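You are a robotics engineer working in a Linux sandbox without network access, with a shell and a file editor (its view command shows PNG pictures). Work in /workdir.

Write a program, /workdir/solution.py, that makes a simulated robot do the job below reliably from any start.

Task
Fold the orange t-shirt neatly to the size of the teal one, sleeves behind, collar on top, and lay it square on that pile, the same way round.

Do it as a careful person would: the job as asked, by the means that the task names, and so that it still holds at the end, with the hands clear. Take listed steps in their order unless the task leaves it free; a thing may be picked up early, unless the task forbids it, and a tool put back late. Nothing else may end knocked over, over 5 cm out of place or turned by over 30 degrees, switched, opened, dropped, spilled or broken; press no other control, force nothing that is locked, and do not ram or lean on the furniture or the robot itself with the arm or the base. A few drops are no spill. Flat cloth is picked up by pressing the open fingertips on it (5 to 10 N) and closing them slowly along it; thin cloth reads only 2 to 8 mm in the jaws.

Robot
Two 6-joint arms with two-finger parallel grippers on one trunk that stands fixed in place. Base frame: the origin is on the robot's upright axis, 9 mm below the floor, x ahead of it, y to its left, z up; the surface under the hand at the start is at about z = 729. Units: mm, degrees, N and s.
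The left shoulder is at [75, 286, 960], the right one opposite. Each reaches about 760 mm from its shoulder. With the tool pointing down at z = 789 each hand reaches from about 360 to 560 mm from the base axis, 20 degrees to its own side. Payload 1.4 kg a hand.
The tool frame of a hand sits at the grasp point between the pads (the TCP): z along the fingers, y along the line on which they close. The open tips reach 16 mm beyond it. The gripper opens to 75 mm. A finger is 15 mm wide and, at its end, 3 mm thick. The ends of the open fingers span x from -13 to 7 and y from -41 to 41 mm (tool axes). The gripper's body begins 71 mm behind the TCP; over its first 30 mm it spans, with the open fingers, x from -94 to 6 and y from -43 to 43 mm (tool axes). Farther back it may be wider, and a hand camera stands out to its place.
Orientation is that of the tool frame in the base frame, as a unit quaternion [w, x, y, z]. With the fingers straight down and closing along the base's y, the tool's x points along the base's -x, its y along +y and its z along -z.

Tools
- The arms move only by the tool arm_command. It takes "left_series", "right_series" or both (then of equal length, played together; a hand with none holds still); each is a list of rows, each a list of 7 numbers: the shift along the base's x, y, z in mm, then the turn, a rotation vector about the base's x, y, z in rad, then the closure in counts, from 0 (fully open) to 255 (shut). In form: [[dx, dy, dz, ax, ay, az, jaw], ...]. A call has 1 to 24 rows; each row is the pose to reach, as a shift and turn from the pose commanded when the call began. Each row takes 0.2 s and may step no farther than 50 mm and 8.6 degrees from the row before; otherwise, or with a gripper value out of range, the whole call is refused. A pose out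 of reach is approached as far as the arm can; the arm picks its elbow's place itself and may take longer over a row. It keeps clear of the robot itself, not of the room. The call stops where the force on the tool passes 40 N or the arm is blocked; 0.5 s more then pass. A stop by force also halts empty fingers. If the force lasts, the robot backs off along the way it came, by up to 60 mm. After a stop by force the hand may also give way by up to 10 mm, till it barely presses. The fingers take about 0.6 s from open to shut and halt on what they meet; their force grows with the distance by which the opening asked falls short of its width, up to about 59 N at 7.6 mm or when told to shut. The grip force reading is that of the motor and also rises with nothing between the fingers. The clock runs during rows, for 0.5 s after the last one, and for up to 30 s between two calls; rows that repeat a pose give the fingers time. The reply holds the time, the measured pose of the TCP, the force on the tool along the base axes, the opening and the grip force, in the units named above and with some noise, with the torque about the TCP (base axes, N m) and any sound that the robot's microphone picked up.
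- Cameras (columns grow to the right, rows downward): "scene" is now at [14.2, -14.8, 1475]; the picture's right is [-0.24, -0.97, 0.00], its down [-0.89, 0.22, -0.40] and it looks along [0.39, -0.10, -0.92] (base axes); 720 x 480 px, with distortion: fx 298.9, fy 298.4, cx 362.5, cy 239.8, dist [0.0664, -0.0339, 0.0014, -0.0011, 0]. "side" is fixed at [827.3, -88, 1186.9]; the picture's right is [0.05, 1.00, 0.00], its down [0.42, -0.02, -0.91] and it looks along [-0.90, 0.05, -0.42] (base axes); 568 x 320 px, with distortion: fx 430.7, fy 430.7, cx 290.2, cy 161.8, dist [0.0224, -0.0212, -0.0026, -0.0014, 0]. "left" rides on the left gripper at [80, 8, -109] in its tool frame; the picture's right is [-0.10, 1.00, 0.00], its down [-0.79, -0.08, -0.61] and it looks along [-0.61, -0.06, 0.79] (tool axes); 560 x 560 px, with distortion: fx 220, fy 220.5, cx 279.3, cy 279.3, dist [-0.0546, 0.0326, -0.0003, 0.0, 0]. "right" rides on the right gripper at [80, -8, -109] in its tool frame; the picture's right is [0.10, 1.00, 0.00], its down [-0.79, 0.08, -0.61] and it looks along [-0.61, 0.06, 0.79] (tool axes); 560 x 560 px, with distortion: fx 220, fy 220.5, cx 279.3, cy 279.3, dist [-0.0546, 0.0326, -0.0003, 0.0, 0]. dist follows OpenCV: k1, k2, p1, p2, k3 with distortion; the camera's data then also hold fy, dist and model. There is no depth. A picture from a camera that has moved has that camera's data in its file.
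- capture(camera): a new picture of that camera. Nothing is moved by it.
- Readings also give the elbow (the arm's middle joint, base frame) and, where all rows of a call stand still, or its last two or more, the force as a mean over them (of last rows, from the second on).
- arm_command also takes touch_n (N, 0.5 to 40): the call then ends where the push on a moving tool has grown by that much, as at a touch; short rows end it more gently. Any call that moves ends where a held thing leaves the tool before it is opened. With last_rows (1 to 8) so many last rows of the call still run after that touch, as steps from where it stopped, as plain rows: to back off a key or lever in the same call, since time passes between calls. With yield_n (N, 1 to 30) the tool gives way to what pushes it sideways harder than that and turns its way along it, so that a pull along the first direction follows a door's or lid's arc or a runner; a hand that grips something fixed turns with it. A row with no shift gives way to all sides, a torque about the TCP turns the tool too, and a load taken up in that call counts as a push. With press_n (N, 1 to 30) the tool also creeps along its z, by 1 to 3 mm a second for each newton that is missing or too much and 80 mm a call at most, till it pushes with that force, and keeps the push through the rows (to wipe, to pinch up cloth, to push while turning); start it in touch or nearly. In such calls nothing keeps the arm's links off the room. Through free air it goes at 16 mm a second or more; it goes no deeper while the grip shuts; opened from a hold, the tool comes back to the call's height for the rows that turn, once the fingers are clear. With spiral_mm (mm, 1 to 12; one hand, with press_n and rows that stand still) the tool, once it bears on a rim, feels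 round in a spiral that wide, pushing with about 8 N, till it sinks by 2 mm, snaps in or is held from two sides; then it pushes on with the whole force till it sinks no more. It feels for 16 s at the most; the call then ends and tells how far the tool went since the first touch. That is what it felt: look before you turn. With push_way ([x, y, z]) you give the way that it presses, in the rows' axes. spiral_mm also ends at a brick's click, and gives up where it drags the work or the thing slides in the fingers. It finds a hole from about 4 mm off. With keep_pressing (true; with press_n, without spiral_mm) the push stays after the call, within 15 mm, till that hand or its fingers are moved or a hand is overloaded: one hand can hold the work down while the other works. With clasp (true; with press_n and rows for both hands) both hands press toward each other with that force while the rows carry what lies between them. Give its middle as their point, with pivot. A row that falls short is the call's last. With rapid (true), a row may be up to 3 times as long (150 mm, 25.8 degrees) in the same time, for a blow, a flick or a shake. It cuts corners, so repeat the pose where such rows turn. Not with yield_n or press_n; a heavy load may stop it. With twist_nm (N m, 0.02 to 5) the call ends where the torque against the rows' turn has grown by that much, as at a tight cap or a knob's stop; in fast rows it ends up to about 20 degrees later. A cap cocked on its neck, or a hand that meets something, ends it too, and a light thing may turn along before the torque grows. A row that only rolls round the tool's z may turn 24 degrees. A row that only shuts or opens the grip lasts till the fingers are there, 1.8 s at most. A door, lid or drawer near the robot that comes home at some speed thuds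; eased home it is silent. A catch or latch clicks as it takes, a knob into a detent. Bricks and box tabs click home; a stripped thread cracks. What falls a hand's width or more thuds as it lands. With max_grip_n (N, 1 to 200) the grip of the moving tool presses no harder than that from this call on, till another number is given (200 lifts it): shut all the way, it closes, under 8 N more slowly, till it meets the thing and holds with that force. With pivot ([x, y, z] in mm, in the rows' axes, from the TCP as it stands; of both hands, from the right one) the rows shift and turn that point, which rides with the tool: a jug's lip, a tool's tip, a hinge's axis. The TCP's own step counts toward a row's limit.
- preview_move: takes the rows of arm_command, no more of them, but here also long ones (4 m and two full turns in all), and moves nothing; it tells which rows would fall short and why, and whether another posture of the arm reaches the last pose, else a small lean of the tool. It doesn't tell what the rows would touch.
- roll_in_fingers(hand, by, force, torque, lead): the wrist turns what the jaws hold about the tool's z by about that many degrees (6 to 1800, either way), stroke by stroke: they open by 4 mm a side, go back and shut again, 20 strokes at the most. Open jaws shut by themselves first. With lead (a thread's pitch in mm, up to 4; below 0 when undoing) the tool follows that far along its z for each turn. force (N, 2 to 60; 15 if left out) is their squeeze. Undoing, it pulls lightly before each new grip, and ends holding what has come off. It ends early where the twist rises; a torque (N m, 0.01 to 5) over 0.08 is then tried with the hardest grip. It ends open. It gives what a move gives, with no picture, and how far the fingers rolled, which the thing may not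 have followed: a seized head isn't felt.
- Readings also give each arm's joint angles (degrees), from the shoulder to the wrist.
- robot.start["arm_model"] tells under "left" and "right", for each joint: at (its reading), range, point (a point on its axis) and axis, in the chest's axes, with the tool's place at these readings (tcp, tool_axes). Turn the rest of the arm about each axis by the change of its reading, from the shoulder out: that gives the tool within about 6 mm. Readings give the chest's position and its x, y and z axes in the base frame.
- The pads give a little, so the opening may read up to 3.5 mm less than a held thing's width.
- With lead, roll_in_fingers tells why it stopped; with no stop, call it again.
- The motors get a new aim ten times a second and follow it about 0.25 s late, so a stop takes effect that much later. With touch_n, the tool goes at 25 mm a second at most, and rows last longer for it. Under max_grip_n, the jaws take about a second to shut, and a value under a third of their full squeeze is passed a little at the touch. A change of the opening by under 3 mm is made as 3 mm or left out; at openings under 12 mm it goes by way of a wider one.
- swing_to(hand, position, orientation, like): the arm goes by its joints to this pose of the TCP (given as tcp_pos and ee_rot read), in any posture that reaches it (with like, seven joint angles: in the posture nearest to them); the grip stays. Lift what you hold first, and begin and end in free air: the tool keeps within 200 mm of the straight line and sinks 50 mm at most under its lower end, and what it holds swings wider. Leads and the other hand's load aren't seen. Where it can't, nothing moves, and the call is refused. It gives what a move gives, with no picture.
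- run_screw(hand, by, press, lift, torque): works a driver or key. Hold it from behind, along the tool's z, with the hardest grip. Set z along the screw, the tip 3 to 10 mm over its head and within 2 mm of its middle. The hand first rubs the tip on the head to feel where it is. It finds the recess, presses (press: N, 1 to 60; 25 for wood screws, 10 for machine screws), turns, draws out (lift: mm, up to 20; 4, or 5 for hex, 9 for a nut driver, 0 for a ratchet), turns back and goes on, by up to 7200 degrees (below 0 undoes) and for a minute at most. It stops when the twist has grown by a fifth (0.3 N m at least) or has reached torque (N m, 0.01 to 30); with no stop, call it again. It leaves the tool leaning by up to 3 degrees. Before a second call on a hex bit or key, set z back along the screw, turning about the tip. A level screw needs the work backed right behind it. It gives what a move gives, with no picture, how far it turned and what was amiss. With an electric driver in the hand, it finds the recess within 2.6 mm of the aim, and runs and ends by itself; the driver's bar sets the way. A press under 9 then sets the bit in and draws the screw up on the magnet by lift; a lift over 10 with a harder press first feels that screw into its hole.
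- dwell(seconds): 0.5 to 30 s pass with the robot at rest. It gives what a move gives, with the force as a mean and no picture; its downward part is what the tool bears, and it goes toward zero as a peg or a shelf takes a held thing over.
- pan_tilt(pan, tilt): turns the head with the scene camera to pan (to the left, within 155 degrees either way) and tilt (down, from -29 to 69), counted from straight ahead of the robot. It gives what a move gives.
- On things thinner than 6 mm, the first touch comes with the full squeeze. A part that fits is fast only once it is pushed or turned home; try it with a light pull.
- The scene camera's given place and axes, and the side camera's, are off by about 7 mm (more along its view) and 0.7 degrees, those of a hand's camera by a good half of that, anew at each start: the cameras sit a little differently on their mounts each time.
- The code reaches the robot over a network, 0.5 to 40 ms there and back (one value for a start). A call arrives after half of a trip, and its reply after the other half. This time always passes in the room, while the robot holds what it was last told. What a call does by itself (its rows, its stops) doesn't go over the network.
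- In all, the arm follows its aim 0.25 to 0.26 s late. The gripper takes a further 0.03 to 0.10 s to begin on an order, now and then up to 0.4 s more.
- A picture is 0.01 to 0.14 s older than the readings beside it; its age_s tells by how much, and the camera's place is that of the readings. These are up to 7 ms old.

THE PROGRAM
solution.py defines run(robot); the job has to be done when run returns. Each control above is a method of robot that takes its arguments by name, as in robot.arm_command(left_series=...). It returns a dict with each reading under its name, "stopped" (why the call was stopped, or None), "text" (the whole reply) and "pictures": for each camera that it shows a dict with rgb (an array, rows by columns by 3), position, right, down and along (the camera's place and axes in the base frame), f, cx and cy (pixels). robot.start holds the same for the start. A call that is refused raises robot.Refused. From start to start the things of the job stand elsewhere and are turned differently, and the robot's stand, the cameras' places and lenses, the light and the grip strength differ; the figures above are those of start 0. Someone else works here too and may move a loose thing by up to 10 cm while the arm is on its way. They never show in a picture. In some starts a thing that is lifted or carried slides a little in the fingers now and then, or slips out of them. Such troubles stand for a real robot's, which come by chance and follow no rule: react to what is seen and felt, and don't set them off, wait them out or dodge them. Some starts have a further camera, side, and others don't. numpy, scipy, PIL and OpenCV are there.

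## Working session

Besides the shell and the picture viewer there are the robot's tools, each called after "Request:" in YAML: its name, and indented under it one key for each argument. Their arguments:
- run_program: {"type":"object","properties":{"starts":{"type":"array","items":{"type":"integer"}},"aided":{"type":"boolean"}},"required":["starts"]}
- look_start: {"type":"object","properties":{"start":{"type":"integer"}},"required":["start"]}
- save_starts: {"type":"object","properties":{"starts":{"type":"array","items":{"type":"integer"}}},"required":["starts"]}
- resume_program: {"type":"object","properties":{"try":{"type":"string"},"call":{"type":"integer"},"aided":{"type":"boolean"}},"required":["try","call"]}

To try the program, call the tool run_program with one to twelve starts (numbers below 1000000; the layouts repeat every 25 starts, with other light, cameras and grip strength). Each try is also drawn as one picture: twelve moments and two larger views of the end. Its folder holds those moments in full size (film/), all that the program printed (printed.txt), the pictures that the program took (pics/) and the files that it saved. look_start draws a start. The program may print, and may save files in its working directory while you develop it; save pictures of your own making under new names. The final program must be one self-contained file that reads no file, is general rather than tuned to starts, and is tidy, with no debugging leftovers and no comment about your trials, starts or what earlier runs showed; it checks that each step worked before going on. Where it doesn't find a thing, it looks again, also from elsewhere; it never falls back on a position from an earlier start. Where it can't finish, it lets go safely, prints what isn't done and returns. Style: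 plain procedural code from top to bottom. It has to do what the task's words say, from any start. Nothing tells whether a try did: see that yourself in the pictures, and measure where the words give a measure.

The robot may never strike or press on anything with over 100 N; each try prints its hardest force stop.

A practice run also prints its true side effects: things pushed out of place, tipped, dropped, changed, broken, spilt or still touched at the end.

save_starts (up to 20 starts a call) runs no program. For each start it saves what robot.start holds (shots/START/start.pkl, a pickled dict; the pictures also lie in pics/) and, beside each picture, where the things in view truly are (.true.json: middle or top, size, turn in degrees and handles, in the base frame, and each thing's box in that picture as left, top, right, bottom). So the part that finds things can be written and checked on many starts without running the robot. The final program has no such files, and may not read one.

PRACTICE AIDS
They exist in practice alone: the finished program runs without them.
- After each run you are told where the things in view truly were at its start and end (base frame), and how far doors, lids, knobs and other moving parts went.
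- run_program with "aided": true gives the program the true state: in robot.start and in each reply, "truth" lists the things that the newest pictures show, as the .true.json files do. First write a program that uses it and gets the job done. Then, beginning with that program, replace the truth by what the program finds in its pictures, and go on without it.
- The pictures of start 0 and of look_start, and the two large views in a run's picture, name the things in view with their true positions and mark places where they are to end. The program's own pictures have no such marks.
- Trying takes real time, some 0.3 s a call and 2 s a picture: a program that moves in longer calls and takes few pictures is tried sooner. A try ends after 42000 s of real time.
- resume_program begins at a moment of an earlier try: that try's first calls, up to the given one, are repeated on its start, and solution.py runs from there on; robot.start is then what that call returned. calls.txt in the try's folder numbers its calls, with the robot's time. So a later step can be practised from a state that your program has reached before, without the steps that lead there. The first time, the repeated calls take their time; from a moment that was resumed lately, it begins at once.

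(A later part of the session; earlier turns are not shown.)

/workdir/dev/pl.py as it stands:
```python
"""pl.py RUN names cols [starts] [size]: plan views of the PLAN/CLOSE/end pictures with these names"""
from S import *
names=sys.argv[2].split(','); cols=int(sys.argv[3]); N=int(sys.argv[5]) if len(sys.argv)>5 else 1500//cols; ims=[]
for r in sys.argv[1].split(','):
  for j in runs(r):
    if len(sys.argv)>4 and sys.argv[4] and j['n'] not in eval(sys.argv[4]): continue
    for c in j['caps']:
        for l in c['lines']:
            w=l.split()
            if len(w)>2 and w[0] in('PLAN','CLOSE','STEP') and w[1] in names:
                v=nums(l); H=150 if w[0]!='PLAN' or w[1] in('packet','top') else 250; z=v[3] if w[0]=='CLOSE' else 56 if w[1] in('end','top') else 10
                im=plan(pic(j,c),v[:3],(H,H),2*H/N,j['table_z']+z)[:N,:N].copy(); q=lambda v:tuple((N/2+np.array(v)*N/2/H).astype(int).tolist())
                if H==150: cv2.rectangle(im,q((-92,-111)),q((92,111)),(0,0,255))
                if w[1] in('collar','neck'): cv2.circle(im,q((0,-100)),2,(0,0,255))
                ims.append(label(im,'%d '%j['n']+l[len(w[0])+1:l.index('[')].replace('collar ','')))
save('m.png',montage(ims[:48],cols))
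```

```bash
cd /workdir/dev; python3 pl.py 054 top,T 4 "" 330; grep -h "PLAN top\|TRUTH" ../runs/054_*/log.txt | cut -c1-420
```

```text
PLAN top 175 221 9 [ 356.35 -205.54  -41.36] [ -8.96 -10.78   2.7 ]
TRUTH {'orange t-shirt': {'centre': [337.0, -199.0, 771.0], 'corners': [[218.0, -209.0, 780.0], [384.0, -332.0, 770.0], [463.0, -196.0, 762.0], [312.0, -78.0, 770.0]], 'top_z': 795.0, 'own_corners': [[402.0, -252.0, 770.0], [382.0, -268.0, 768.0], [342.0, -182.0, 769.0], [332.0, -224.0, 777.0]], 'lies_open': 0.25, 'neck': [417.0, -276.0, 760.0]}, 'folded teal t-shirt': {'centre': [357.0, -204.0, 748.0], 'size': [189.
PLAN top 190 230 4 [ 367.34 -251.98  -29.13] [-8.85 -3.04  3.37]
TRUTH {'orange t-shirt': {'centre': [348.0, -255.0, 767.0], 'corners': [[227.0, -298.0, 765.0], [399.0, -377.0, 768.0], [491.0, -222.0, 767.0], [309.0, -135.0, 774.0]], 'top_z': 790.0, 'own_corners': [[399.0, -283.0, 760.0], [394.0, -327.0, 765.0], [392.0, -239.0, 766.0], [338.0, -286.0, 772.0]], 'lies_open': 0.28, 'neck': [463.0, -300.0, 756.0]}, 'folded teal t-shirt': {'centre': [365.0, -252.0, 744.0], 'size': [189
PLAN top 217 201 13 [ 258.18 -183.45  -45.69] [-8.36 21.26  9.77]
TRUTH {'orange t-shirt': {'centre': [261.0, -198.0, 780.0], 'corners': [[269.0, -343.0, 748.0], [393.0, -162.0, 764.0], [265.0, -74.0, 778.0], [133.0, -191.0, 782.0]], 'top_z': 808.0, 'own_corners': [[307.0, -296.0, 780.0], [303.0, -304.0, 779.0], [276.0, -181.0, 786.0], [259.0, -190.0, 792.0]], 'lies_open': 0.3, 'neck': [339.0, -253.0, 785.0]}, 'folded teal t-shirt': {'centre': [261.0, -181.0, 759.0], 'size': [189.0
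PLAN top 166 229 4 [ 333.74 -461.78  -54.83] [ 1.63 -8.49  6.02]
TRUTH {'orange t-shirt': {'centre': [325.0, -449.0, 771.0], 'corners': [[339.0, -586.0, 771.0], [459.0, -481.0, 774.0], [326.0, -325.0, 763.0], [201.0, -428.0, 761.0]], 'top_z': 794.0, 'own_corners': [[380.0, -515.0, 768.0], [360.0, -520.0, 766.0], [376.0, -441.0, 778.0], [324.0, -424.0, 766.0]], 'lies_open': 0.25, 'neck': [410.0, -530.0, 759.0]}, 'folded teal t-shirt': {'centre': [335.0, -465.0, 747.0], 'size': [189
PLAN top 185 237 4 [ 306.07 -324.03  -15.64] [ 3.63 -5.1   4.41]
TRUTH {'orange t-shirt': {'centre': [291.0, -319.0, 763.0], 'corners': [[180.0, -384.0, 761.0], [386.0, -427.0, 761.0], [423.0, -263.0, 764.0], [201.0, -221.0, 761.0]], 'top_z': 782.0, 'own_corners': [[365.0, -311.0, 762.0], [345.0, -316.0, 757.0], [340.0, -293.0, 771.0], [325.0, -389.0, 761.0]], 'lies_open': 0.29, 'neck': [414.0, -340.0, 754.0]}, 'folded teal t-shirt': {'centre': [304.0, -325.0, 742.0], 'size': [189
PLAN top 167 208 6 [ 216.42 -336.11  -12.55] [19.12 -6.6   8.99]
TRUTH {'orange t-shirt': {'centre': [217.0, -329.0, 769.0], 'corners': [[121.0, -409.0, 736.0], [308.0, -396.0, 742.0], [320.0, -250.0, 769.0], [153.0, -250.0, 779.0]], 'top_z': 820.0, 'own_corners': [[297.0, -280.0, 775.0], [278.0, -358.0, 762.0], [242.0, -293.0, 780.0], [228.0, -345.0, 772.0]], 'lies_open': 0.24, 'neck': [308.0, -310.0, 736.0]}, 'folded teal t-shirt': {'centre': [182.0, -262.0, 754.0], 'size': [189
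PLAN top 164 205 6 [ 263.4  -382.74  -35.36] [ 6.49 -7.67 -2.58]
TRUTH {'orange t-shirt': {'centre': [253.0, -375.0, 767.0], 'corners': [[138.0, -380.0, 745.0], [286.0, -499.0, 755.0], [382.0, -374.0, 766.0], [230.0, -253.0, 775.0]], 'top_z': 796.0, 'own_corners': [[316.0, -422.0, 768.0], [282.0, -487.0, 727.0], [283.0, -346.0, 776.0], [230.0, -416.0, 773.0]], 'lies_open': 0.24, 'neck': [329.0, -444.0, 744.0]}, 'folded teal t-shirt': {'centre': [263.0, -311.0, 750.0], 'size': [189
```

View /workdir/tmp/m.png

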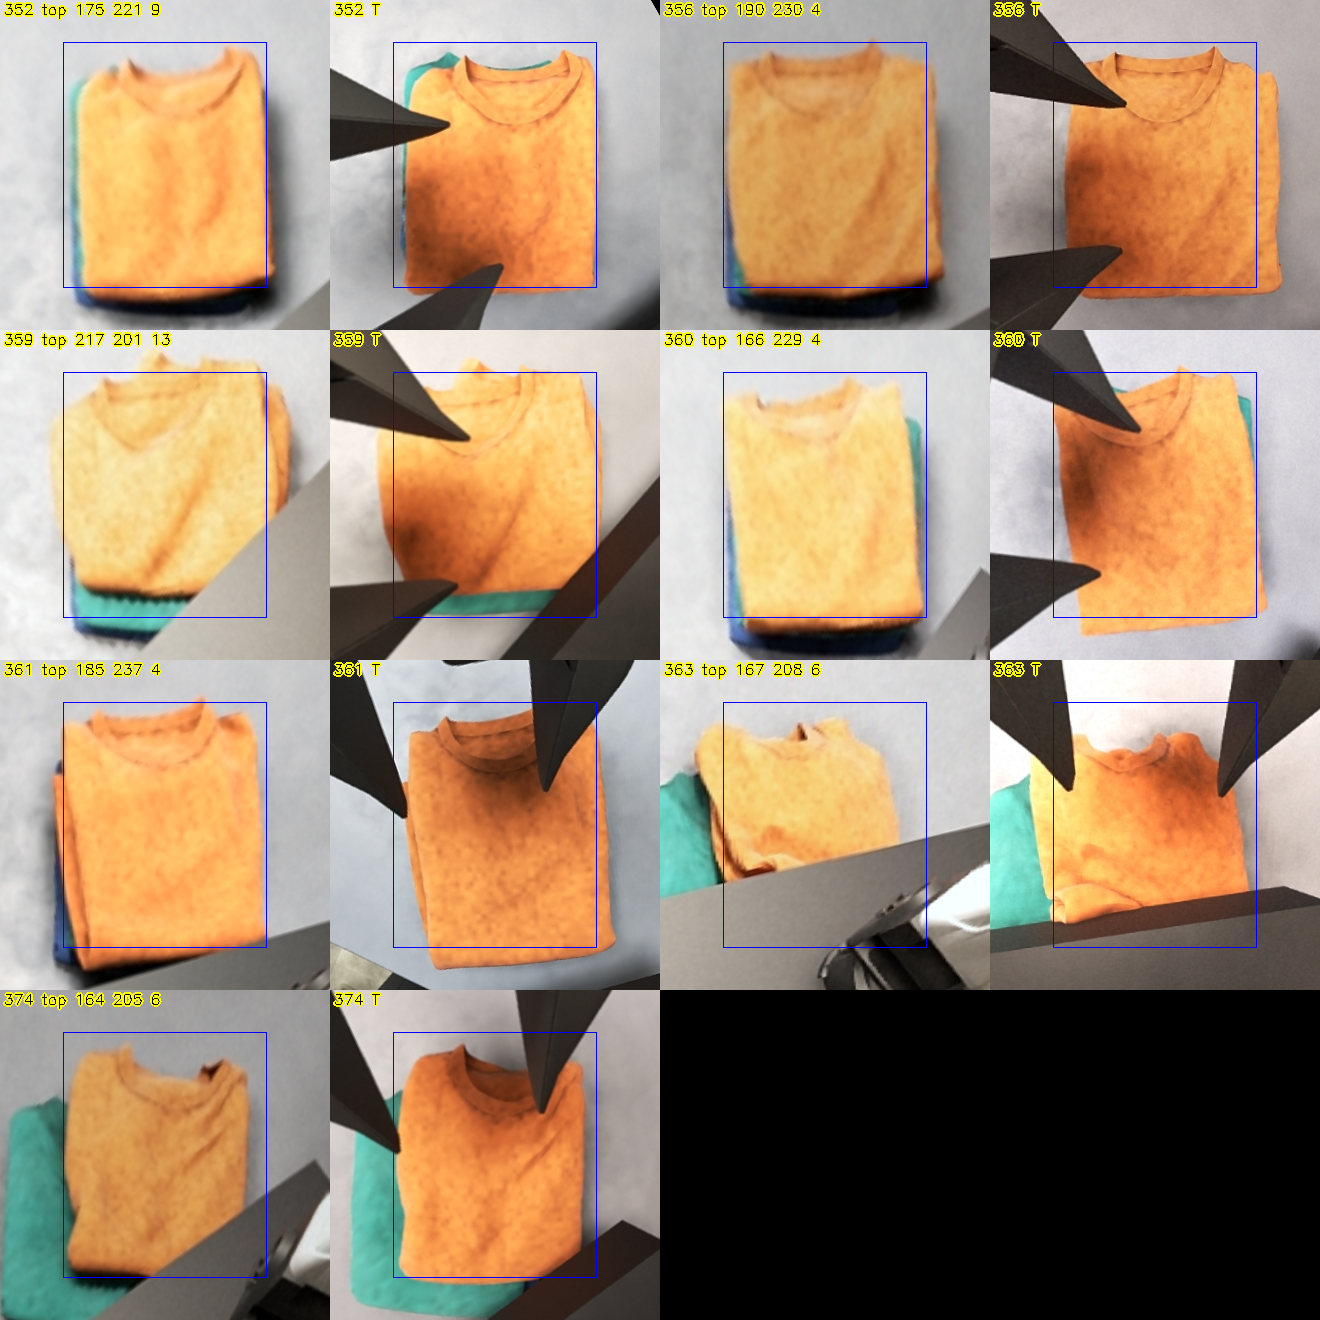

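```bash
cd /workdir/dev; for s in 352 356 359 360 361 363 374; do echo == $s; awk '/PLAN packet/{p=$0} />> draw_onto_pile/{print p; f=1} />> pat_down/{f=0} f' ../runs/054_start$s/log.txt | cut -c1-170; done; python3 pl.py 054 packet 7 "" 210
```

```text
== 352
PLAN packet 175 219 10 [ 628.69 -129.59  322.21] [  8.96 -10.77   3.57] ('right', 1, -58)
>> draw_onto_pile
#131 t255.7 arm_c n9 | r [ 539 -146  875] F[-11  -2  -1] w55.5
#132 t256.8 arm_c n3 | r [ 542 -147  767] F[1 0 1] w55.5
#133 t258.4 arm_c n5 | r [ 541 -147  738] F[ 5  1 10] w55.5
#134 t263.9 arm_c n1 | r [ 547 -143  738] F[-2  0  7] w7.0
<< pinch r [ 540. -149.] yaw-55 lean-0 True
#135 t270.0 arm_c n24 | r [ 433 -172  841] F[ 5  1 -2] w7.0
#136 t274.9 arm_c n22 | r [ 271 -214  795] F[2 2 1] w7.0
PLAN short [-3.17 -2.96]
#137 t275.9 arm_c n2 | r [ 272 -214  788] F[0 1 3] w7.0
#138 t276.8 arm_c n1 | r [ 271 -214  787] F[-1  0  2] w49.6
#139 t278.4 arm_c n5 | r [ 286 -216  897] F[-1  0 -2] w49.6
#140 t280.7 arm_c n8 | l [190 536 994] F[1 1 0] w24.1 | r [ 188 -537  995] F[-1  3 -4] w49.6
== 356
PLAN packet 192 221 5 [ 624.1  -119.68  -24.22] [12.56 -5.14  4.92] ('right', 1, -58)
>> draw_onto_pile
#253 t466.2 arm_c n9 | r [ 533 -166  860] F[-10  -1  -1] w55.9
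#254 t467.4 arm_c n3 | r [ 538 -165  755] F[3 0 0] w55.9
#255 t468.9 arm_c n5 | r [ 536 -166  735] F[ 3  0 11] w55.9
#256 t470.8 arm_c n1 | r [ 543 -162  733] F[2 0 8] w7.4
<< pinch r [ 539. -167.] yaw-40 lean-0 True
#257 t476.8 arm_c n24 | r [ 437 -213  835] F[ 4  1 -1] w7.2
#258 t481.8 arm_c n22 | r [ 282 -288  788] F[ 3  0 -2] w7.2
PLAN short [-1.25 -4.31]
#259 t482.7 arm_c n2 | r [ 282 -289  782] F[2 1 2] w7.2
#260 t483.9 arm_c n1 | r [ 280 -288  780] F[ 2  0 -1] w49.7
#261 t485.3 arm_c n4 | r [ 286 -290  890] F[ 2 -1  0] w49.7
#262 t487.0 arm_c n6 | l [191 540 993] F[1 2 1] w24.0 | r [ 187 -536  994] F[-1  4 -2] w49.7
== 359
PLAN packet 180 233 8 [ 224.09 -439.68  315.26] [24.63 -5.45  0.95] ('right', -1, -58)
>> draw_onto_pile
#133 t243.2 arm_c n5 | r [ 237 -345  878] F[1 0 1] w56.4
#134 t244.4 arm_c n3 | r [ 237 -346  768] F[-2  0  3] w56.4
#135 t245.9 arm_c n5 | r [ 234 -346  748] F[ 1 -1  6] w56.4
#136 t247.5 arm_c n1 | r [ 226 -346  749] F[-1  0  5] w6.2
<< pinch r [ 234. -348.] yaw-30 lean-20 True
#137 t253.5 arm_c n24 | r [ 252 -229  850] F[-2 -1  0] w6.2
#138 t257.4 arm_c n17 | r [ 267 -100  807] F[-4 -4  1] w6.2
PLAN short [ 5.25 -3.82]
#139 t258.4 arm_c n2 | r [266 -99 800] F[-4 -4  3] w6.2
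#140 t259.3 arm_c n1 | r [268 -96 798] F[-2 -1  1] w49.6
#141 t260.7 arm_c n4 | r [292 -94 911] F[-2  0 -1] w49.6
#142 t263.1 arm_c n9 | l [190 539 992] F[1 2 0] w24.2 | r [ 187 -540  995] F[ 2 -2  0] w49.6
== 360
PLAN packet 170 224 3 [ 622.26 -452.87  -52.46] [12.98 -6.09  2.37] ('right', 1, -58)
>> draw_onto_pile
#133 t264.1 arm_c n8 | r [ 527 -447  864] F[-9  5 -1] w55.8
#134 t265.3 arm_c n3 | r [ 532 -448  759] F[0 0 2] w55.8
#135 t266.8 arm_c n5 | r [ 532 -448  736] F[ 4 -4 10] w55.8
#136 t268.6 arm_c n1 | r [ 541 -446  735] F[-2  0  7] w6.2
<< pinch r [ 534. -448.] yaw-65 lean0 True
#137 t274.7 arm_c n24 | r [ 423 -446  837] F[ 5 -2  0] w6.2
#138 t279.6 arm_c n22 | r [ 250 -450  790] F[ 3 -1 -1] w6.2
PLAN short [-2.08 -3.04]
#139 t280.6 arm_c n2 | r [ 250 -450  785] F[0 0 3] w6.2
#140 t282.0 arm_c n1 | r [ 248 -448  783] F[-1  1  1] w50.3
#141 t283.6 arm_c n5 | r [ 285 -448  894] F[-1  1 -2] w50.3
#142 t284.9 arm_c n3 | l [191 541 996] F[0 2 1] w23.8 | r [ 189 -540  993] F[ 2 -4  0] w50.3
== 361
PLAN packet 180 239 3 [ 521.67 -139.74  -12.41] [ 7.57 -7.05  3.22] ('right', 1, -58)
>> draw_onto_pile
#208 t404.1 arm_c n9 | r [ 450 -200  859] F[-10   0   0] w55.6
#209 t405.3 arm_c n3 | r [ 452 -199  752] F[1 0 2] w55.6
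#210 t406.8 arm_c n5 | r [ 453 -198  731] F[ 9 -1  7] w55.4
#211 t412.3 arm_c n1 | r [ 448 -198  729] F[ 1 -2  6] w6.2
<< pinch r [ 450. -197.] yaw-25 lean-19 True
#212 t418.4 arm_c n24 | r [ 353 -275  829] F[ 6  0 -2] w5.3
#213 t422.9 arm_c n20 | r [ 237 -374  787] F[-1  3  1] w5.4
PLAN short [-2.98 -2.04]
#214 t423.9 arm_c n2 | r [ 235 -375  780] F[-1  2  3] w5.4
#215 t424.8 arm_c n1 | r [ 233 -375  778] F[-2  2  1] w50.2
#216 t426.4 arm_c n5 | r [ 289 -390  892] F[-4  0  1] w50.2
#217 t427.9 arm_c n5 | l [188 541 995] F[1 2 1] w24.1 | r [ 187 -539  997] F[ 2 -3  3] w50.2
== 363
PLAN packet 201 227 4 [ 306.26 -601.52   -9.94] [-11.56  15.35   2.6 ] ('right', -1, -45)
>> draw_onto_pile
#124 t240.3 arm_c n5 | r [ 277 -508  870] F[0 0 0] w55.9
#125 t241.5 arm_c n3 | r [ 281 -511  758] F[-3  2  4] w55.9
#126 t243.0 arm_c n5 | r [ 281 -512  751] F[ 1  2 11] w55.9
#127 t248.6 arm_c n1 | r [ 279 -518  751] F[1 0 9] w8.4
<< pinch r [ 276. -512.] yaw5 lean-29 True
#128 t254.7 arm_c n24 | r [ 241 -396  841] F[ 4 -1 -1] w8.1
PILE MOVED folded teal t-shirt [207.0, -337.0, 754.0] [186.0, -265.0, 754.0] -104.0 -98.0
PILE MOVED folded blue t-shirt [203.0, -335.0, 733.0] [190.0, -291.0, 733.0] -106.0 -102.0
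#129 t259.2 arm_c n20 | r [ 199 -257  801] F[ 1 -4  5] w8.4
PLAN short [ 8.71 -7.24]
#130 t260.2 arm_c n2 | r [ 199 -254  800] F[ 3 -3  8] w8.6
#131 t261.1 arm_c n1 | r [ 193 -246  796] F[ 1 -1  5] w49.7
#132 t262.7 arm_c n5 | r [ 290 -235  900] F[-4  0 -1] w49.7
#133 t264.8 arm_c n7 | l [188 541 996] F[1 1 0] w24.3 | r [ 186 -538  991] F[-1  2 -3] w49.7
== 374
PLAN packet 169 211 9 [ 279.58 -662.02  -33.66] [9.61 9.83 1.71] ('right', -1, -58)
>> draw_onto_pile
#156 t308.3 arm_c n4 | r [ 266 -570  868] F[-2  1  0] w56.0
#157 t309.5 arm_c n3 | r [ 270 -574  760] F[0 0 2] w56.0
#158 t311.0 arm_c n5 | r [ 270 -575  742] F[ 2 -2 11] w56.0
#159 t312.2 arm_c n1 | r [ 266 -582  743] F[ 1 -1 10] w6.4
<< pinch r [ 268. -574.] yaw-20 lean-10 True
#160 t318.2 arm_c n24 | r [ 261 -452  839] F[ 4 -2 -2] w6.4
PILE MOVED folded teal t-shirt [262.0, -382.0, 750.0] [263.0, -311.0, 750.0] -126.0 -132.0
PILE MOVED folded blue t-shirt [266.0, -377.0, 729.0] [264.0, -336.0, 729.0] -129.0 -131.0
#161 t322.8 arm_c n20 | r [ 254 -300  796] F[-2 -2  3] w6.4
PLAN short [ 2.12 -4.17]
#162 t323.7 arm_c n2 | r [ 254 -299  789] F[ 0 -1  3] w6.4
#163 t324.7 arm_c n1 | r [ 253 -297  786] F[0 1 2] w50.0
#164 t326.3 arm_c n5 | r [ 288 -294  899] F[-1  0 -1] w50.0
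#165 t328.1 arm_c n6 | l [189 540 994] F[2 2 2] w23.6 | r [ 188 -536  991] F[ 0  0 -1] w50.0
```

View /workdir/tmp/m.png

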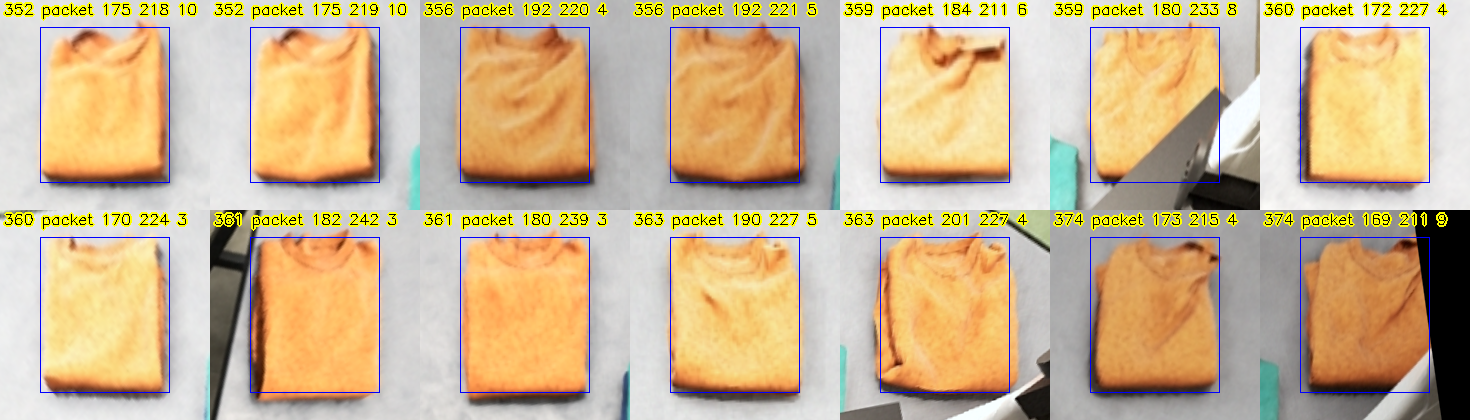

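```bash
cd /workdir/dev; cat steps.py; cat S.py; grep -h "PLAN open\|pinch\|lift_taut\|SURVEY" ../runs/054_start370/log.txt | cut -c1-150 | head -40; python3 steps.py 054 "[370]" 3.3 : 5
```

```text
"""steps.py RUN starts res slice cols: plan views before each pick-up, with the pinches, span"""
from S import *
pre=sys.argv[1]; only=eval(sys.argv[2]) if len(sys.argv)>2 and sys.argv[2] else None; res=float(sys.argv[3]) if len(sys.argv)>3 else 4.5
sl=eval('np.s_[%s]'%sys.argv[4]) if len(sys.argv)>4 else np.s_[1:]
rows=[]
for j in runs(pre):
    if only and j['n'] not in only: continue
    r=[]
    for k,c in list(enumerate(j['steps']))[sl]:
        p=pic(j,c); o=find_shirt(j,p); m=(o.min(0)+o.max(0))/2 if o is not None else np.array([450,0.])
        act='H' if tag(c,'<< lower_grips HEM') else 'l' if tag(c,'<< lower_grips low') else 'c' if tag(c,'<< corner_grips True') else 'd'; sp=(tag(c,'<< lift_taut') or ' -').split()[-1]
        im=plan(p,np.r_[m,0],(300,300),res,j['table_z']+6); q=lambda P:tuple(((300-(np.array(P[:2])-m)[::-1])/res).astype(int).tolist())
        for P in re.findall(r'[lr] (\[.*?\])',tag(c,'<< pinch') or ''): cv2.circle(im,q(nums(P)),4,(0,0,255))
        if c['truth']: cv2.circle(im,q(c['truth'][1]),2,(0,120,0),-1)
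        r.append(label(im,'%d.%d %s%s'%(j['n'],k,act,sp)))
    rows.append(r)
n=max(map(len,rows)); cols=int(sys.argv[5]) if len(sys.argv)>5 else n
save('m.png',montage([i for r in rows for i in r+[np.zeros((1,1,3),np.uint8)]*((-len(r))%min(cols,n))],cols))
import glob,pickle,json,sys
from common import montage,save,loadpic
for f in sorted(glob.glob('/workdir/dev/[a-f]_*.py')): exec(compile(open(f).read(),f,'exec'))
np.set_printoptions(precision=1,suppress=True,linewidth=200)
def surveys():
    for d in sorted(glob.glob('/workdir/runs/015_*'),key=lambda d:int(d.split('start')[1])):
        s=pickle.load(open(d+'/survey.pkl','rb')); s['n']=int(d.split('start')[1]); s['T']={t['name']:t for t in s['truth']}
        s['table']=s['T']['orange t-shirt']['own_corners'][2][2]-1; s['p']=corrected(s['pic'],s['fix']); yield s
def upright(im,sc=1): return cv2.resize(np.ascontiguousarray(im.transpose(1,0,2)[::-1,::-1]).clip(0,255).astype(np.uint8),None,fx=sc,fy=sc,interpolation=cv2.INTER_AREA)
def cells(P): return np.round((np.asarray(P)-CORNER)/CELL).astype(np.int32)
def label(im,t): cv2.putText(im,str(t),(3,14),0,0.5,(255,255,0),3); cv2.putText(im,str(t),(3,14),0,0.5,(0,0,0),1); return im
import os
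if os.path.exists('/workdir/tmp/m.png'): os.remove('/workdir/tmp/m.png')
import re
def runs(prefix):
    """parse logs: job (fix, table_z, pile, table), list of captures with the log lines following"""
    for d in sorted(glob.glob(f'/workdir/runs/{prefix}*'),key=lambda d:(d.split('_start')[0],int(d.split('start')[1]))):
        if not os.path.exists(d+'/log.txt'): continue
        fs=[f for f in sorted(glob.glob(d+'/pics/*.png')) if not os.path.basename(f).startswith('000')]
        if not glob.glob(d+'/pics/000_*'): fs=fs[len(fs)-len(re.findall(r'^#\d+ capture',open(d+'/log.txt').read(),re.M)):]
        caps=[]; job={'n':int(d.split('start')[1]),'dir':d,'caps':caps,'camera_fix':np.zeros(6),'table_z':725.}
        for l in open(d+'/log.txt'):
            l=l.rstrip()
            if re.match(r'#\d+ capture',l):
                t=l.split(' ',3)[3] if len(l.split(' ',3))>3 else ''
                caps.append({'f':fs[len(caps)] if len(caps)<len(fs) else None,'truth':eval(t) if t.strip() else None,'lines':[],'call':int(l.split()[0][1:])})
            elif l.startswith(('None ','SURVEY ')):
                v=[float(x) for x in re.findall(r'-?\d+\.?\d*',l)]
                job.update(table_z=v[0],pile=np.array(v[1:4]),table=np.array(v[4:7]),camera_fix=np.array(v[7:13]))
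            elif caps: caps[-1]['lines'].append(l)
        job['steps']=[c for c in caps if any(l.startswith('STEP') for l in c['lines'])]
        yield job
def pic(job,c): return balanced(corrected(loadpic(c['f']),job['camera_fix'])) if 'scene' in c['f'] else loadpic(c['f'])
def plan(p,pose,half,res,z):
    u=np.arange(half[0],-half[0],-res); v=np.arange(half[1],-half[1],-res)
    return resample(p,placed(np.dstack(np.meshgrid(u,v)),pose),z).clip(0,255).astype(np.uint8)
def box(pose,size): return placed(np.array([[1,1],[1,-1],[-1,-1],[-1,1]])*np.array(size)/2,pose)
def draw_layout(j,n,polys=(),res=5):
    im=np.full((int(1000/res),int(1500/res),3),255,np.uint8); px=lambda P:np.round(np.stack([750-np.asarray(P)[...,1],950-np.asarray(P)[...,0]],-1)/res).astype(np.int32)
    cv2.fillPoly(im,[px(box(j['table'],TABLE_SIZE))],(215,215,215)); cv2.fillPoly(im,[px(placed(FOLDED_SHAPE,j['pile']))],(40,190,180))
    cv2.polylines(im,[px(box([-50,0,0],(840,400)))],True,(0,0,0))
    for h in HANDS: cv2.circle(im,px(BASE[h][:2]).tolist(),int(620/res),(140,140,255))
    for P,c in polys: cv2.polylines(im,[px(P)],True,c,1,cv2.LINE_AA)
    return label(im,n)
def nums(l): return np.array([float(x) for x in re.findall(r'-?\d+\.?\d*',l[l.index('['):])])
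def tag(c,t):
    for l in c['lines']:
        if l.startswith(t): return l
SURVEY 716.4888330544945 [652.31  76.48  35.05] [489.19 244.53  52.  ] [ 6.41 -2.   -4.52  0.29  0.12  0.53]
<< pinch l [219. 193.] yaw70 lean-10 r [401. 165.] yaw60 lean25 True
<< lift_taut 410
PLAN open [300. 380. -25.] [532. 302.] right
<< pinch l [507. 306.] yaw-100 lean0 True
<< lift_taut 350
PLAN open [260. 260.  -5.] [508. 272.] right
<< pinch l [483. 276.] yaw-100 lean0 True
<< lift_taut 368
PLAN open [260. 280.  -5.] [376. 322.] left
<< pinch l [272. 461.] yaw-5 lean0 r [254. 101.] yaw0 lean-15 True
<< lift_taut 392
PLAN open [280. 280. -10.] [494. 254.] right
<< pinch l [471. 254.] yaw-95 lean10 True
<< lift_taut 379
PLAN open [260. 260.   0.] [476. 280.] right
<< pinch l [451. 279.] yaw-80 lean0 True
<< lift_taut 391
PLAN open [320. 180.   5.] [474. 146.] left
<< pinch r [361. -25.] yaw55 lean0 l [301. 377.] yaw-35 lean0 True
<< lift_taut 422
PLAN open [380. 100.  15.] [540.  66. 362. 298.] None
<< pinch r [420. -93.] yaw-255 lean0 l [331. 306.] yaw15 lean0 True
<< lift_taut 426
PLAN open [340. 140.  10.] [512. 158. 306. 356.] None
<< pinch l [298. 335.] yaw-115 lean-5 r [392. -67.] yaw15 lean0 True
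<< lift_taut 424
PLAN open [340. 160.  10.] [518. 176.] left
<< pinch r [498. 170.] yaw75 lean40 True
<< lift_taut 451
PLAN open [300. 340. -35.] [488. 232.] right
```

View /workdir/tmp/m.png

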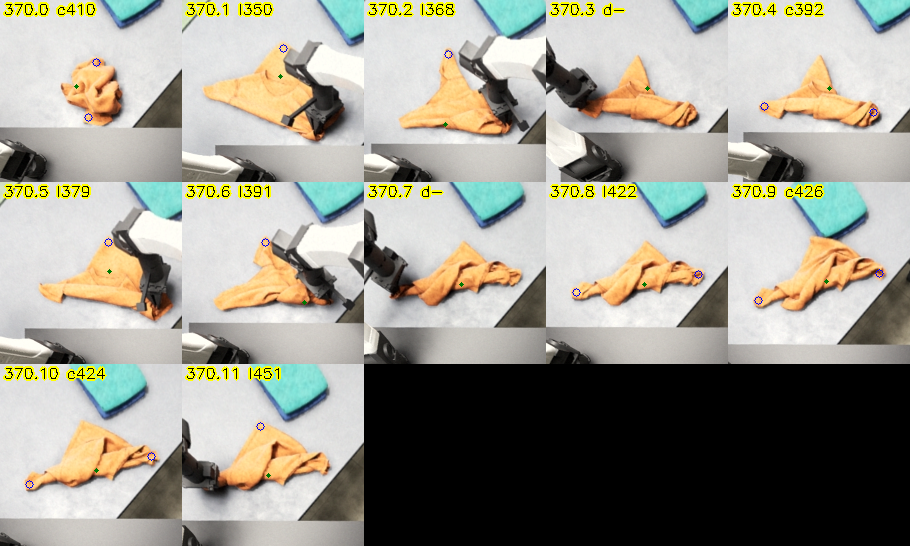

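```bash
cd /workdir/dev; python3 steps.py 054 "[356,361,362,366,367,369]" 4 :11 11
```

```text
(no output)
```

View /workdir/tmp/m.png

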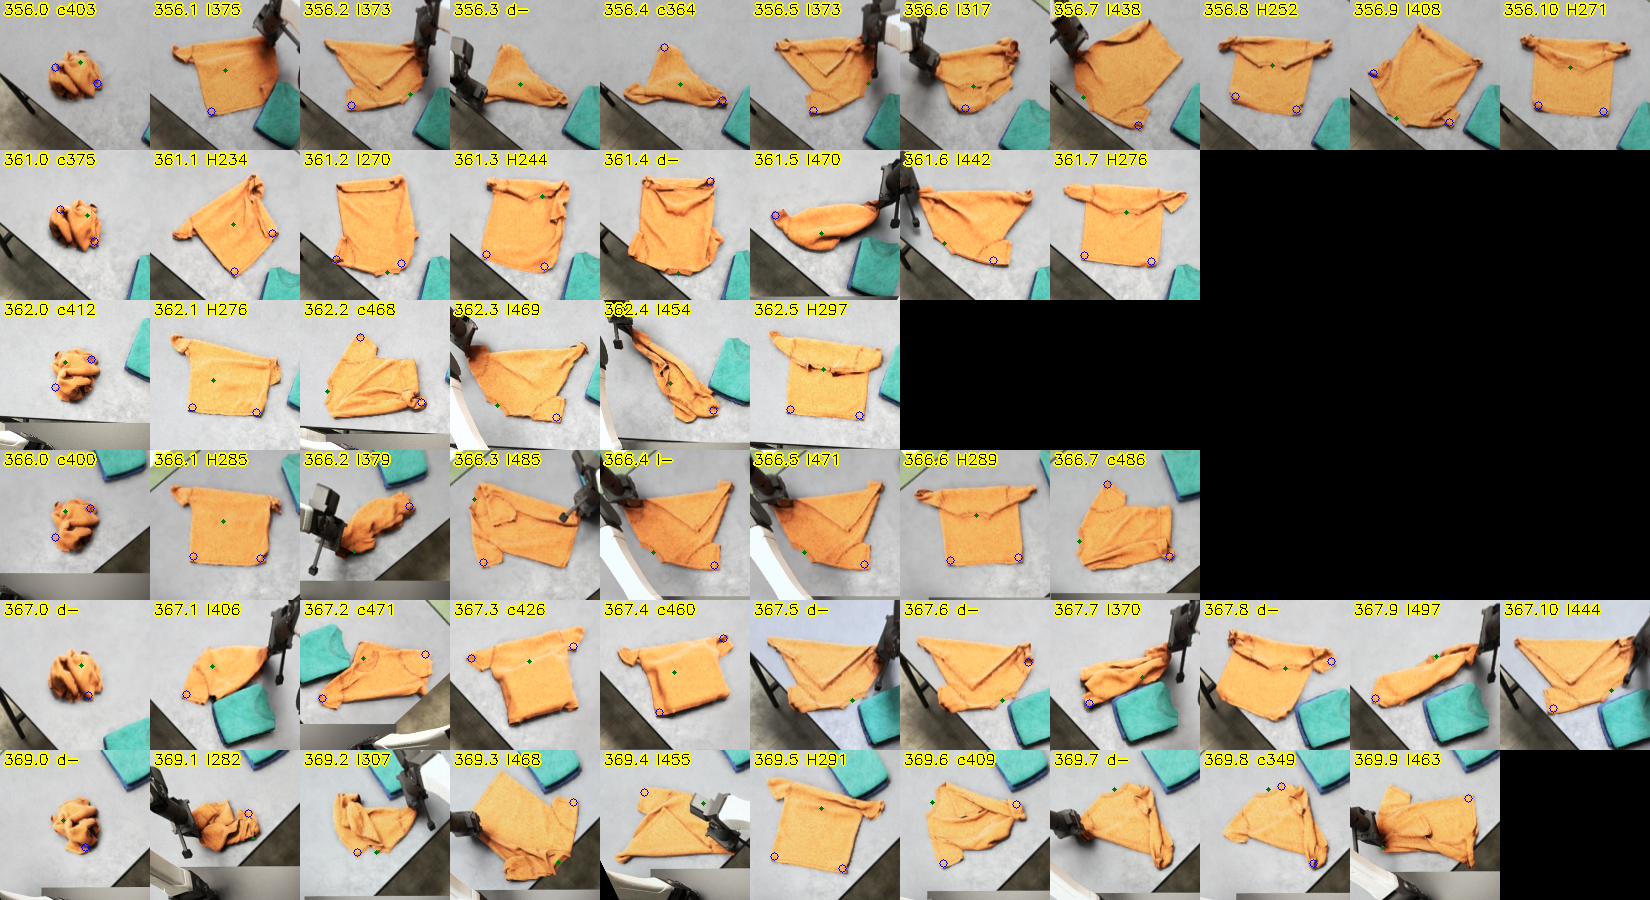

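```bash
cd /workdir/dev; python3 pl.py 054 S1 8 "" 200; for s in 352 356 359 360 361 362 363 366 369 374; do echo == $s; grep -h "PLAN S1\|PLAN face\|PLAN strip\|lay_collar" ../runs/054_start$s/log.txt | cut -c1-170; done
```

```text
== 352
<< lay_collar (('left', 'right'), 'right', array([580.,  80.,   5.]), 1)
PLAN S1 11 [556.88 117.46  78.64] [118.54 115.46 110.02  76.84] [ 150.99 -431.73]
PLAN face 1 0.69185233
PLAN S1 12 [556.63 117.47  78.71] [118.96 115.81 110.3   77.3 ] [ 150.99 -431.58]
PLAN S1 28 [566.67 120.85  78.67] [98.3  98.33 94.43 79.21] [ 151.   -431.05]
PLAN face -1 0.28307828
PLAN S1 33 [566.77 120.7   78.63] [98.09 98.15 94.29 79.18] [ 151.   -430.97]
PLAN strip 183 437 [630.43  98.21  74.76] [175.06 180.15 179.09 176.47 172.78 166.47 162.61 150.85 148.4 ]
PLAN strip 182 434 [464.4   54.28 158.36] [173.06 178.64 180.88 177.52 174.54 168.25 164.89 156.36 150.4 ]
== 356
<< lay_collar (('left', 'right'), 'right', array([580.,  40.,   0.]), 1)
PLAN S1 72 [584.68  45.61  78.82] [130.59 108.5   73.46  58.52] [ 147.93 -428.81]
PLAN S1 46 [549.62  39.94  93.63] [159.44 194.21 146.25  60.76] [ 150.74 -414.61]
PLAN S1 30 [610.76  53.39  79.19] [76.04 70.83 60.94 58.14] [ 150.94 -420.18]
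PLAN face -1 0.16672057
PLAN S1 33 [610.89  53.86  79.18] [76.81 70.77 61.27 58.96] [ 150.94 -420.69]
PLAN strip 184 436 [649.46  42.16  74.26] [183.51 181.04 176.65 170.33 167.56 164.01 163.17 165.1  152.46]
PLAN strip 179 431 [ 469.56  -13.45 -183.7 ] [176.79 176.79 174.8  168.81 164.82 170.68 168.55 164.82 150.72]
== 359
<< lay_collar (('left', 'right'), 'right', array([560.,  40.,   0.]), 1)
PLAN S1 16 [511.05 -44.65  96.74] [ 98.82 103.93 100.87  69.59] [ 150.8  -424.18]
PLAN face 1 0.648017
PLAN S1 17 [510.57 -44.7   96.87] [ 99.64 104.61 101.41  69.7 ] [ 150.82 -423.97]
PLAN S1 16 [523.97 -30.34  97.33] [103.56  89.96  78.08  57.1 ] [ 150.77 -429.87]
PLAN face -1 0.27388203
PLAN S1 17 [523.8  -30.51  97.37] [104.11  90.21  76.3   57.18] [ 150.73 -429.67]
PLAN strip 192 436 [570.52 -31.94  89.92] [190.01 184.01 178.01 172.01 160.   166.01 162.01 152.01 144.  ]
PLAN strip 196 442 [442.03  15.54 166.23] [190.18 186.77 179.95 172.18 170.24 170.24 162.03 154.73 144.07]
== 360
<< lay_collar (('left', 'right'), 'left', array([580., -80.,  -5.]), 1)
PLAN S1 17 [ 565.1  -136.15  -77.97] [97.25 97.18 98.78 77.06] [-150.97 -421.75]
PLAN face 1 0.7315215
PLAN S1 15 [ 565.17 -135.98  -77.94] [97.07 96.33 98.67 77.05] [-150.96 -421.66]
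PLAN S1 33 [ 569.37 -142.88  -77.97] [93.21 90.07 86.1  75.02] [-150.92 -432.74]
PLAN face -1 0.22541721
PLAN S1 26 [ 570.05 -143.3   -77.82] [92.27 89.56 86.16 74.84] [-150.94 -433.52]
PLAN strip 175 433 [ 625.86 -121.79  -71.96] [171.42 172.66 168.24 165.72 165.1  162.53 158.15 154.31 151.17]
PLAN strip 174 433 [ 447.1  -135.43 -154.29] [168.19 169.99 167.25 164.58 165.52 162.85 160.11 155.71 151.23]
== 361
<< lay_collar (('left', 'right'), 'left', array([580., -60.,  -5.]), 1)
PLAN S1 13 [579.56 -69.04 -77.08] [94.35 97.41 96.29 85.57] [-150.9  -428.91]
PLAN face 1 0.6820209
PLAN S1 14 [579.75 -69.15 -77.03] [94.52 97.19 96.56 85.53] [-150.9  -429.13]
PLAN S1 24 [583.73 -56.05 -80.17] [105.44 102.5   98.61  83.35] [-151.   -432.87]
PLAN face -1 0.30214852
PLAN S1 23 [584.96 -55.5  -80.5 ] [104.61 101.68  97.44  80.77] [-150.99 -435.61]
PLAN strip 181 438 [643.71 -38.92 -74.45] [179.96 179.11 176.11 173.11 169.26 166.26 160.16 161.01 154.7 ]
PLAN strip 181 445 [ 408.05  -14.19 -133.66] [178.34 177.03 172.69 169.92 165.65 161.37 161.31 159.99 152.89]
== 362
<< lay_collar (('right', 'left'), 'right', array([ 360.,  240., -180.]), -1)
PLAN S1 13 [407.79 314.16  85.67] [102.68  94.61  83.94  48.25] [-150.88 -347.68]
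PLAN S1 14 [407.82 314.13  85.65] [103.2   94.51  83.98  48.24] [-150.88 -347.64]
<< lay_collar (('right', 'left'), 'right', array([ 360.,  240., -180.]), -1)
PLAN S1 12 [424.3  328.87  92.33] [104.91 109.34 109.71  90.8 ] [-150.43 -390.7 ]
PLAN face -1 0.29623568
PLAN S1 13 [419.83 327.47  91.1 ] [103.26 106.41 105.52  82.86] [-150.68 -393.24]
PLAN S1 18 [350.13 300.09  74.64] [68.07 64.81 58.02 29.62] [-150.58 -396.76]
PLAN face 1 0.52993214
PLAN S1 16 [350.28 300.06  74.59] [67.8  65.02 58.19 29.65] [-150.57 -396.71]
PLAN S1 20 [398.72 319.19  88.06] [89.68 87.64 91.47 81.51] [-151.   -436.24]
PLAN face -1 0.30204344
PLAN S1 23 [398.52 319.22  88.11] [89.35 87.37 91.26 81.45] [-150.99 -436.34]
PLAN strip 185 439 [335.7  312.51  87.51] [182.35 182.44 180.44 180.35 176.18 170.45 162.46 160.46 151.94]
PLAN strip 185 439 [336.51 317.91  87.92] [180.17 183.95 180.39 178.39 176.32 170.4  164.18 160.18 152.12]
PLAN strip 185 439 [336.53 317.97  87.92] [180.17 183.95 180.39 180.17 176.32 170.4  164.18 160.18 152.12]
PLAN strip 185 439 [336.49 317.87  88.02] [180.17 182.24 180.38 180.17 176.31 170.31 164.18 160.18 152.12]
== 363
<< lay_collar (('left', 'right'), 'right', array([560.,  20.,   0.]), 1)
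PLAN S1 19 [458.93 -60.88 120.23] [85.53 87.52 86.34 76.2 ] [-151.   -433.32]
PLAN face -1 0.38145462
PLAN S1 18 [458.99 -60.91 120.22] [85.59 87.58 86.39 76.21] [-151.   -433.24]
PLAN strip 187 431 [401.87 -86.42 123.75] [179.73 184.71 183.61 180.28 179.73 180.83 175.84 178.61 172.51]
PLAN strip 183 438 [ 435.62  -63.52 -177.36] [180.27 178.55 178.55 176.55 174.55 180.09 174.55 174.55 174.46]
PLAN strip 187 426 [ 442.61  -59.46 -177.95] [182.38 184.38 180.31 178.39 178.39 180.1  175.96 176.39 174.17]
== 366
<< lay_collar (('right', 'left'), 'right', array([360., 100., 170.]), -1)
<< lay_collar (('right', 'left'), 'right', array([360., 100., 170.]), -1)
PLAN S1 11 [449.3  219.19  88.5 ] [113.09 105.52 101.94  67.12] [-150.96 -370.86]
PLAN S1 11 [449.25 219.34  88.51] [113.05 105.5  101.89  67.12] [-150.96 -371.03]
== 369
<< lay_collar (('right', 'left'), 'right', array([ 380.,  220., -180.]), 1)
PLAN S1 58 [455.13 304.02  82.27] [88.95 71.53 59.24 28.87] [ 147.16 -260.2 ]
PLAN S1 58 [455.2  303.98  82.23] [88.78 71.4  59.15 28.9 ] [ 147.21 -260.23]
== 374
<< lay_collar None
<< lay_collar (('left', 'right'), 'left', array([560., -20.,   0.]), 1)
PLAN S1 19 [ 474.25  -59.12 -100.35] [82.02 80.63 79.61 68.83] [ 150.98 -422.93]
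PLAN face -1 0.38381648
PLAN S1 20 [ 474.79  -59.   -100.21] [82.85 81.33 80.15 68.96] [ 150.98 -422.5 ]
PLAN strip 173 427 [ 401.27  -42.59 -100.49] [163.15 164.75 163.88 164.03 165.48 162.79 164.75 159.22 153.68]
PLAN strip 165 437 [ 424.65  -47.86 -165.63] [156.68 160.55 159.61 159.56 159.11 157.67 157.67 152.3  146.49]
```

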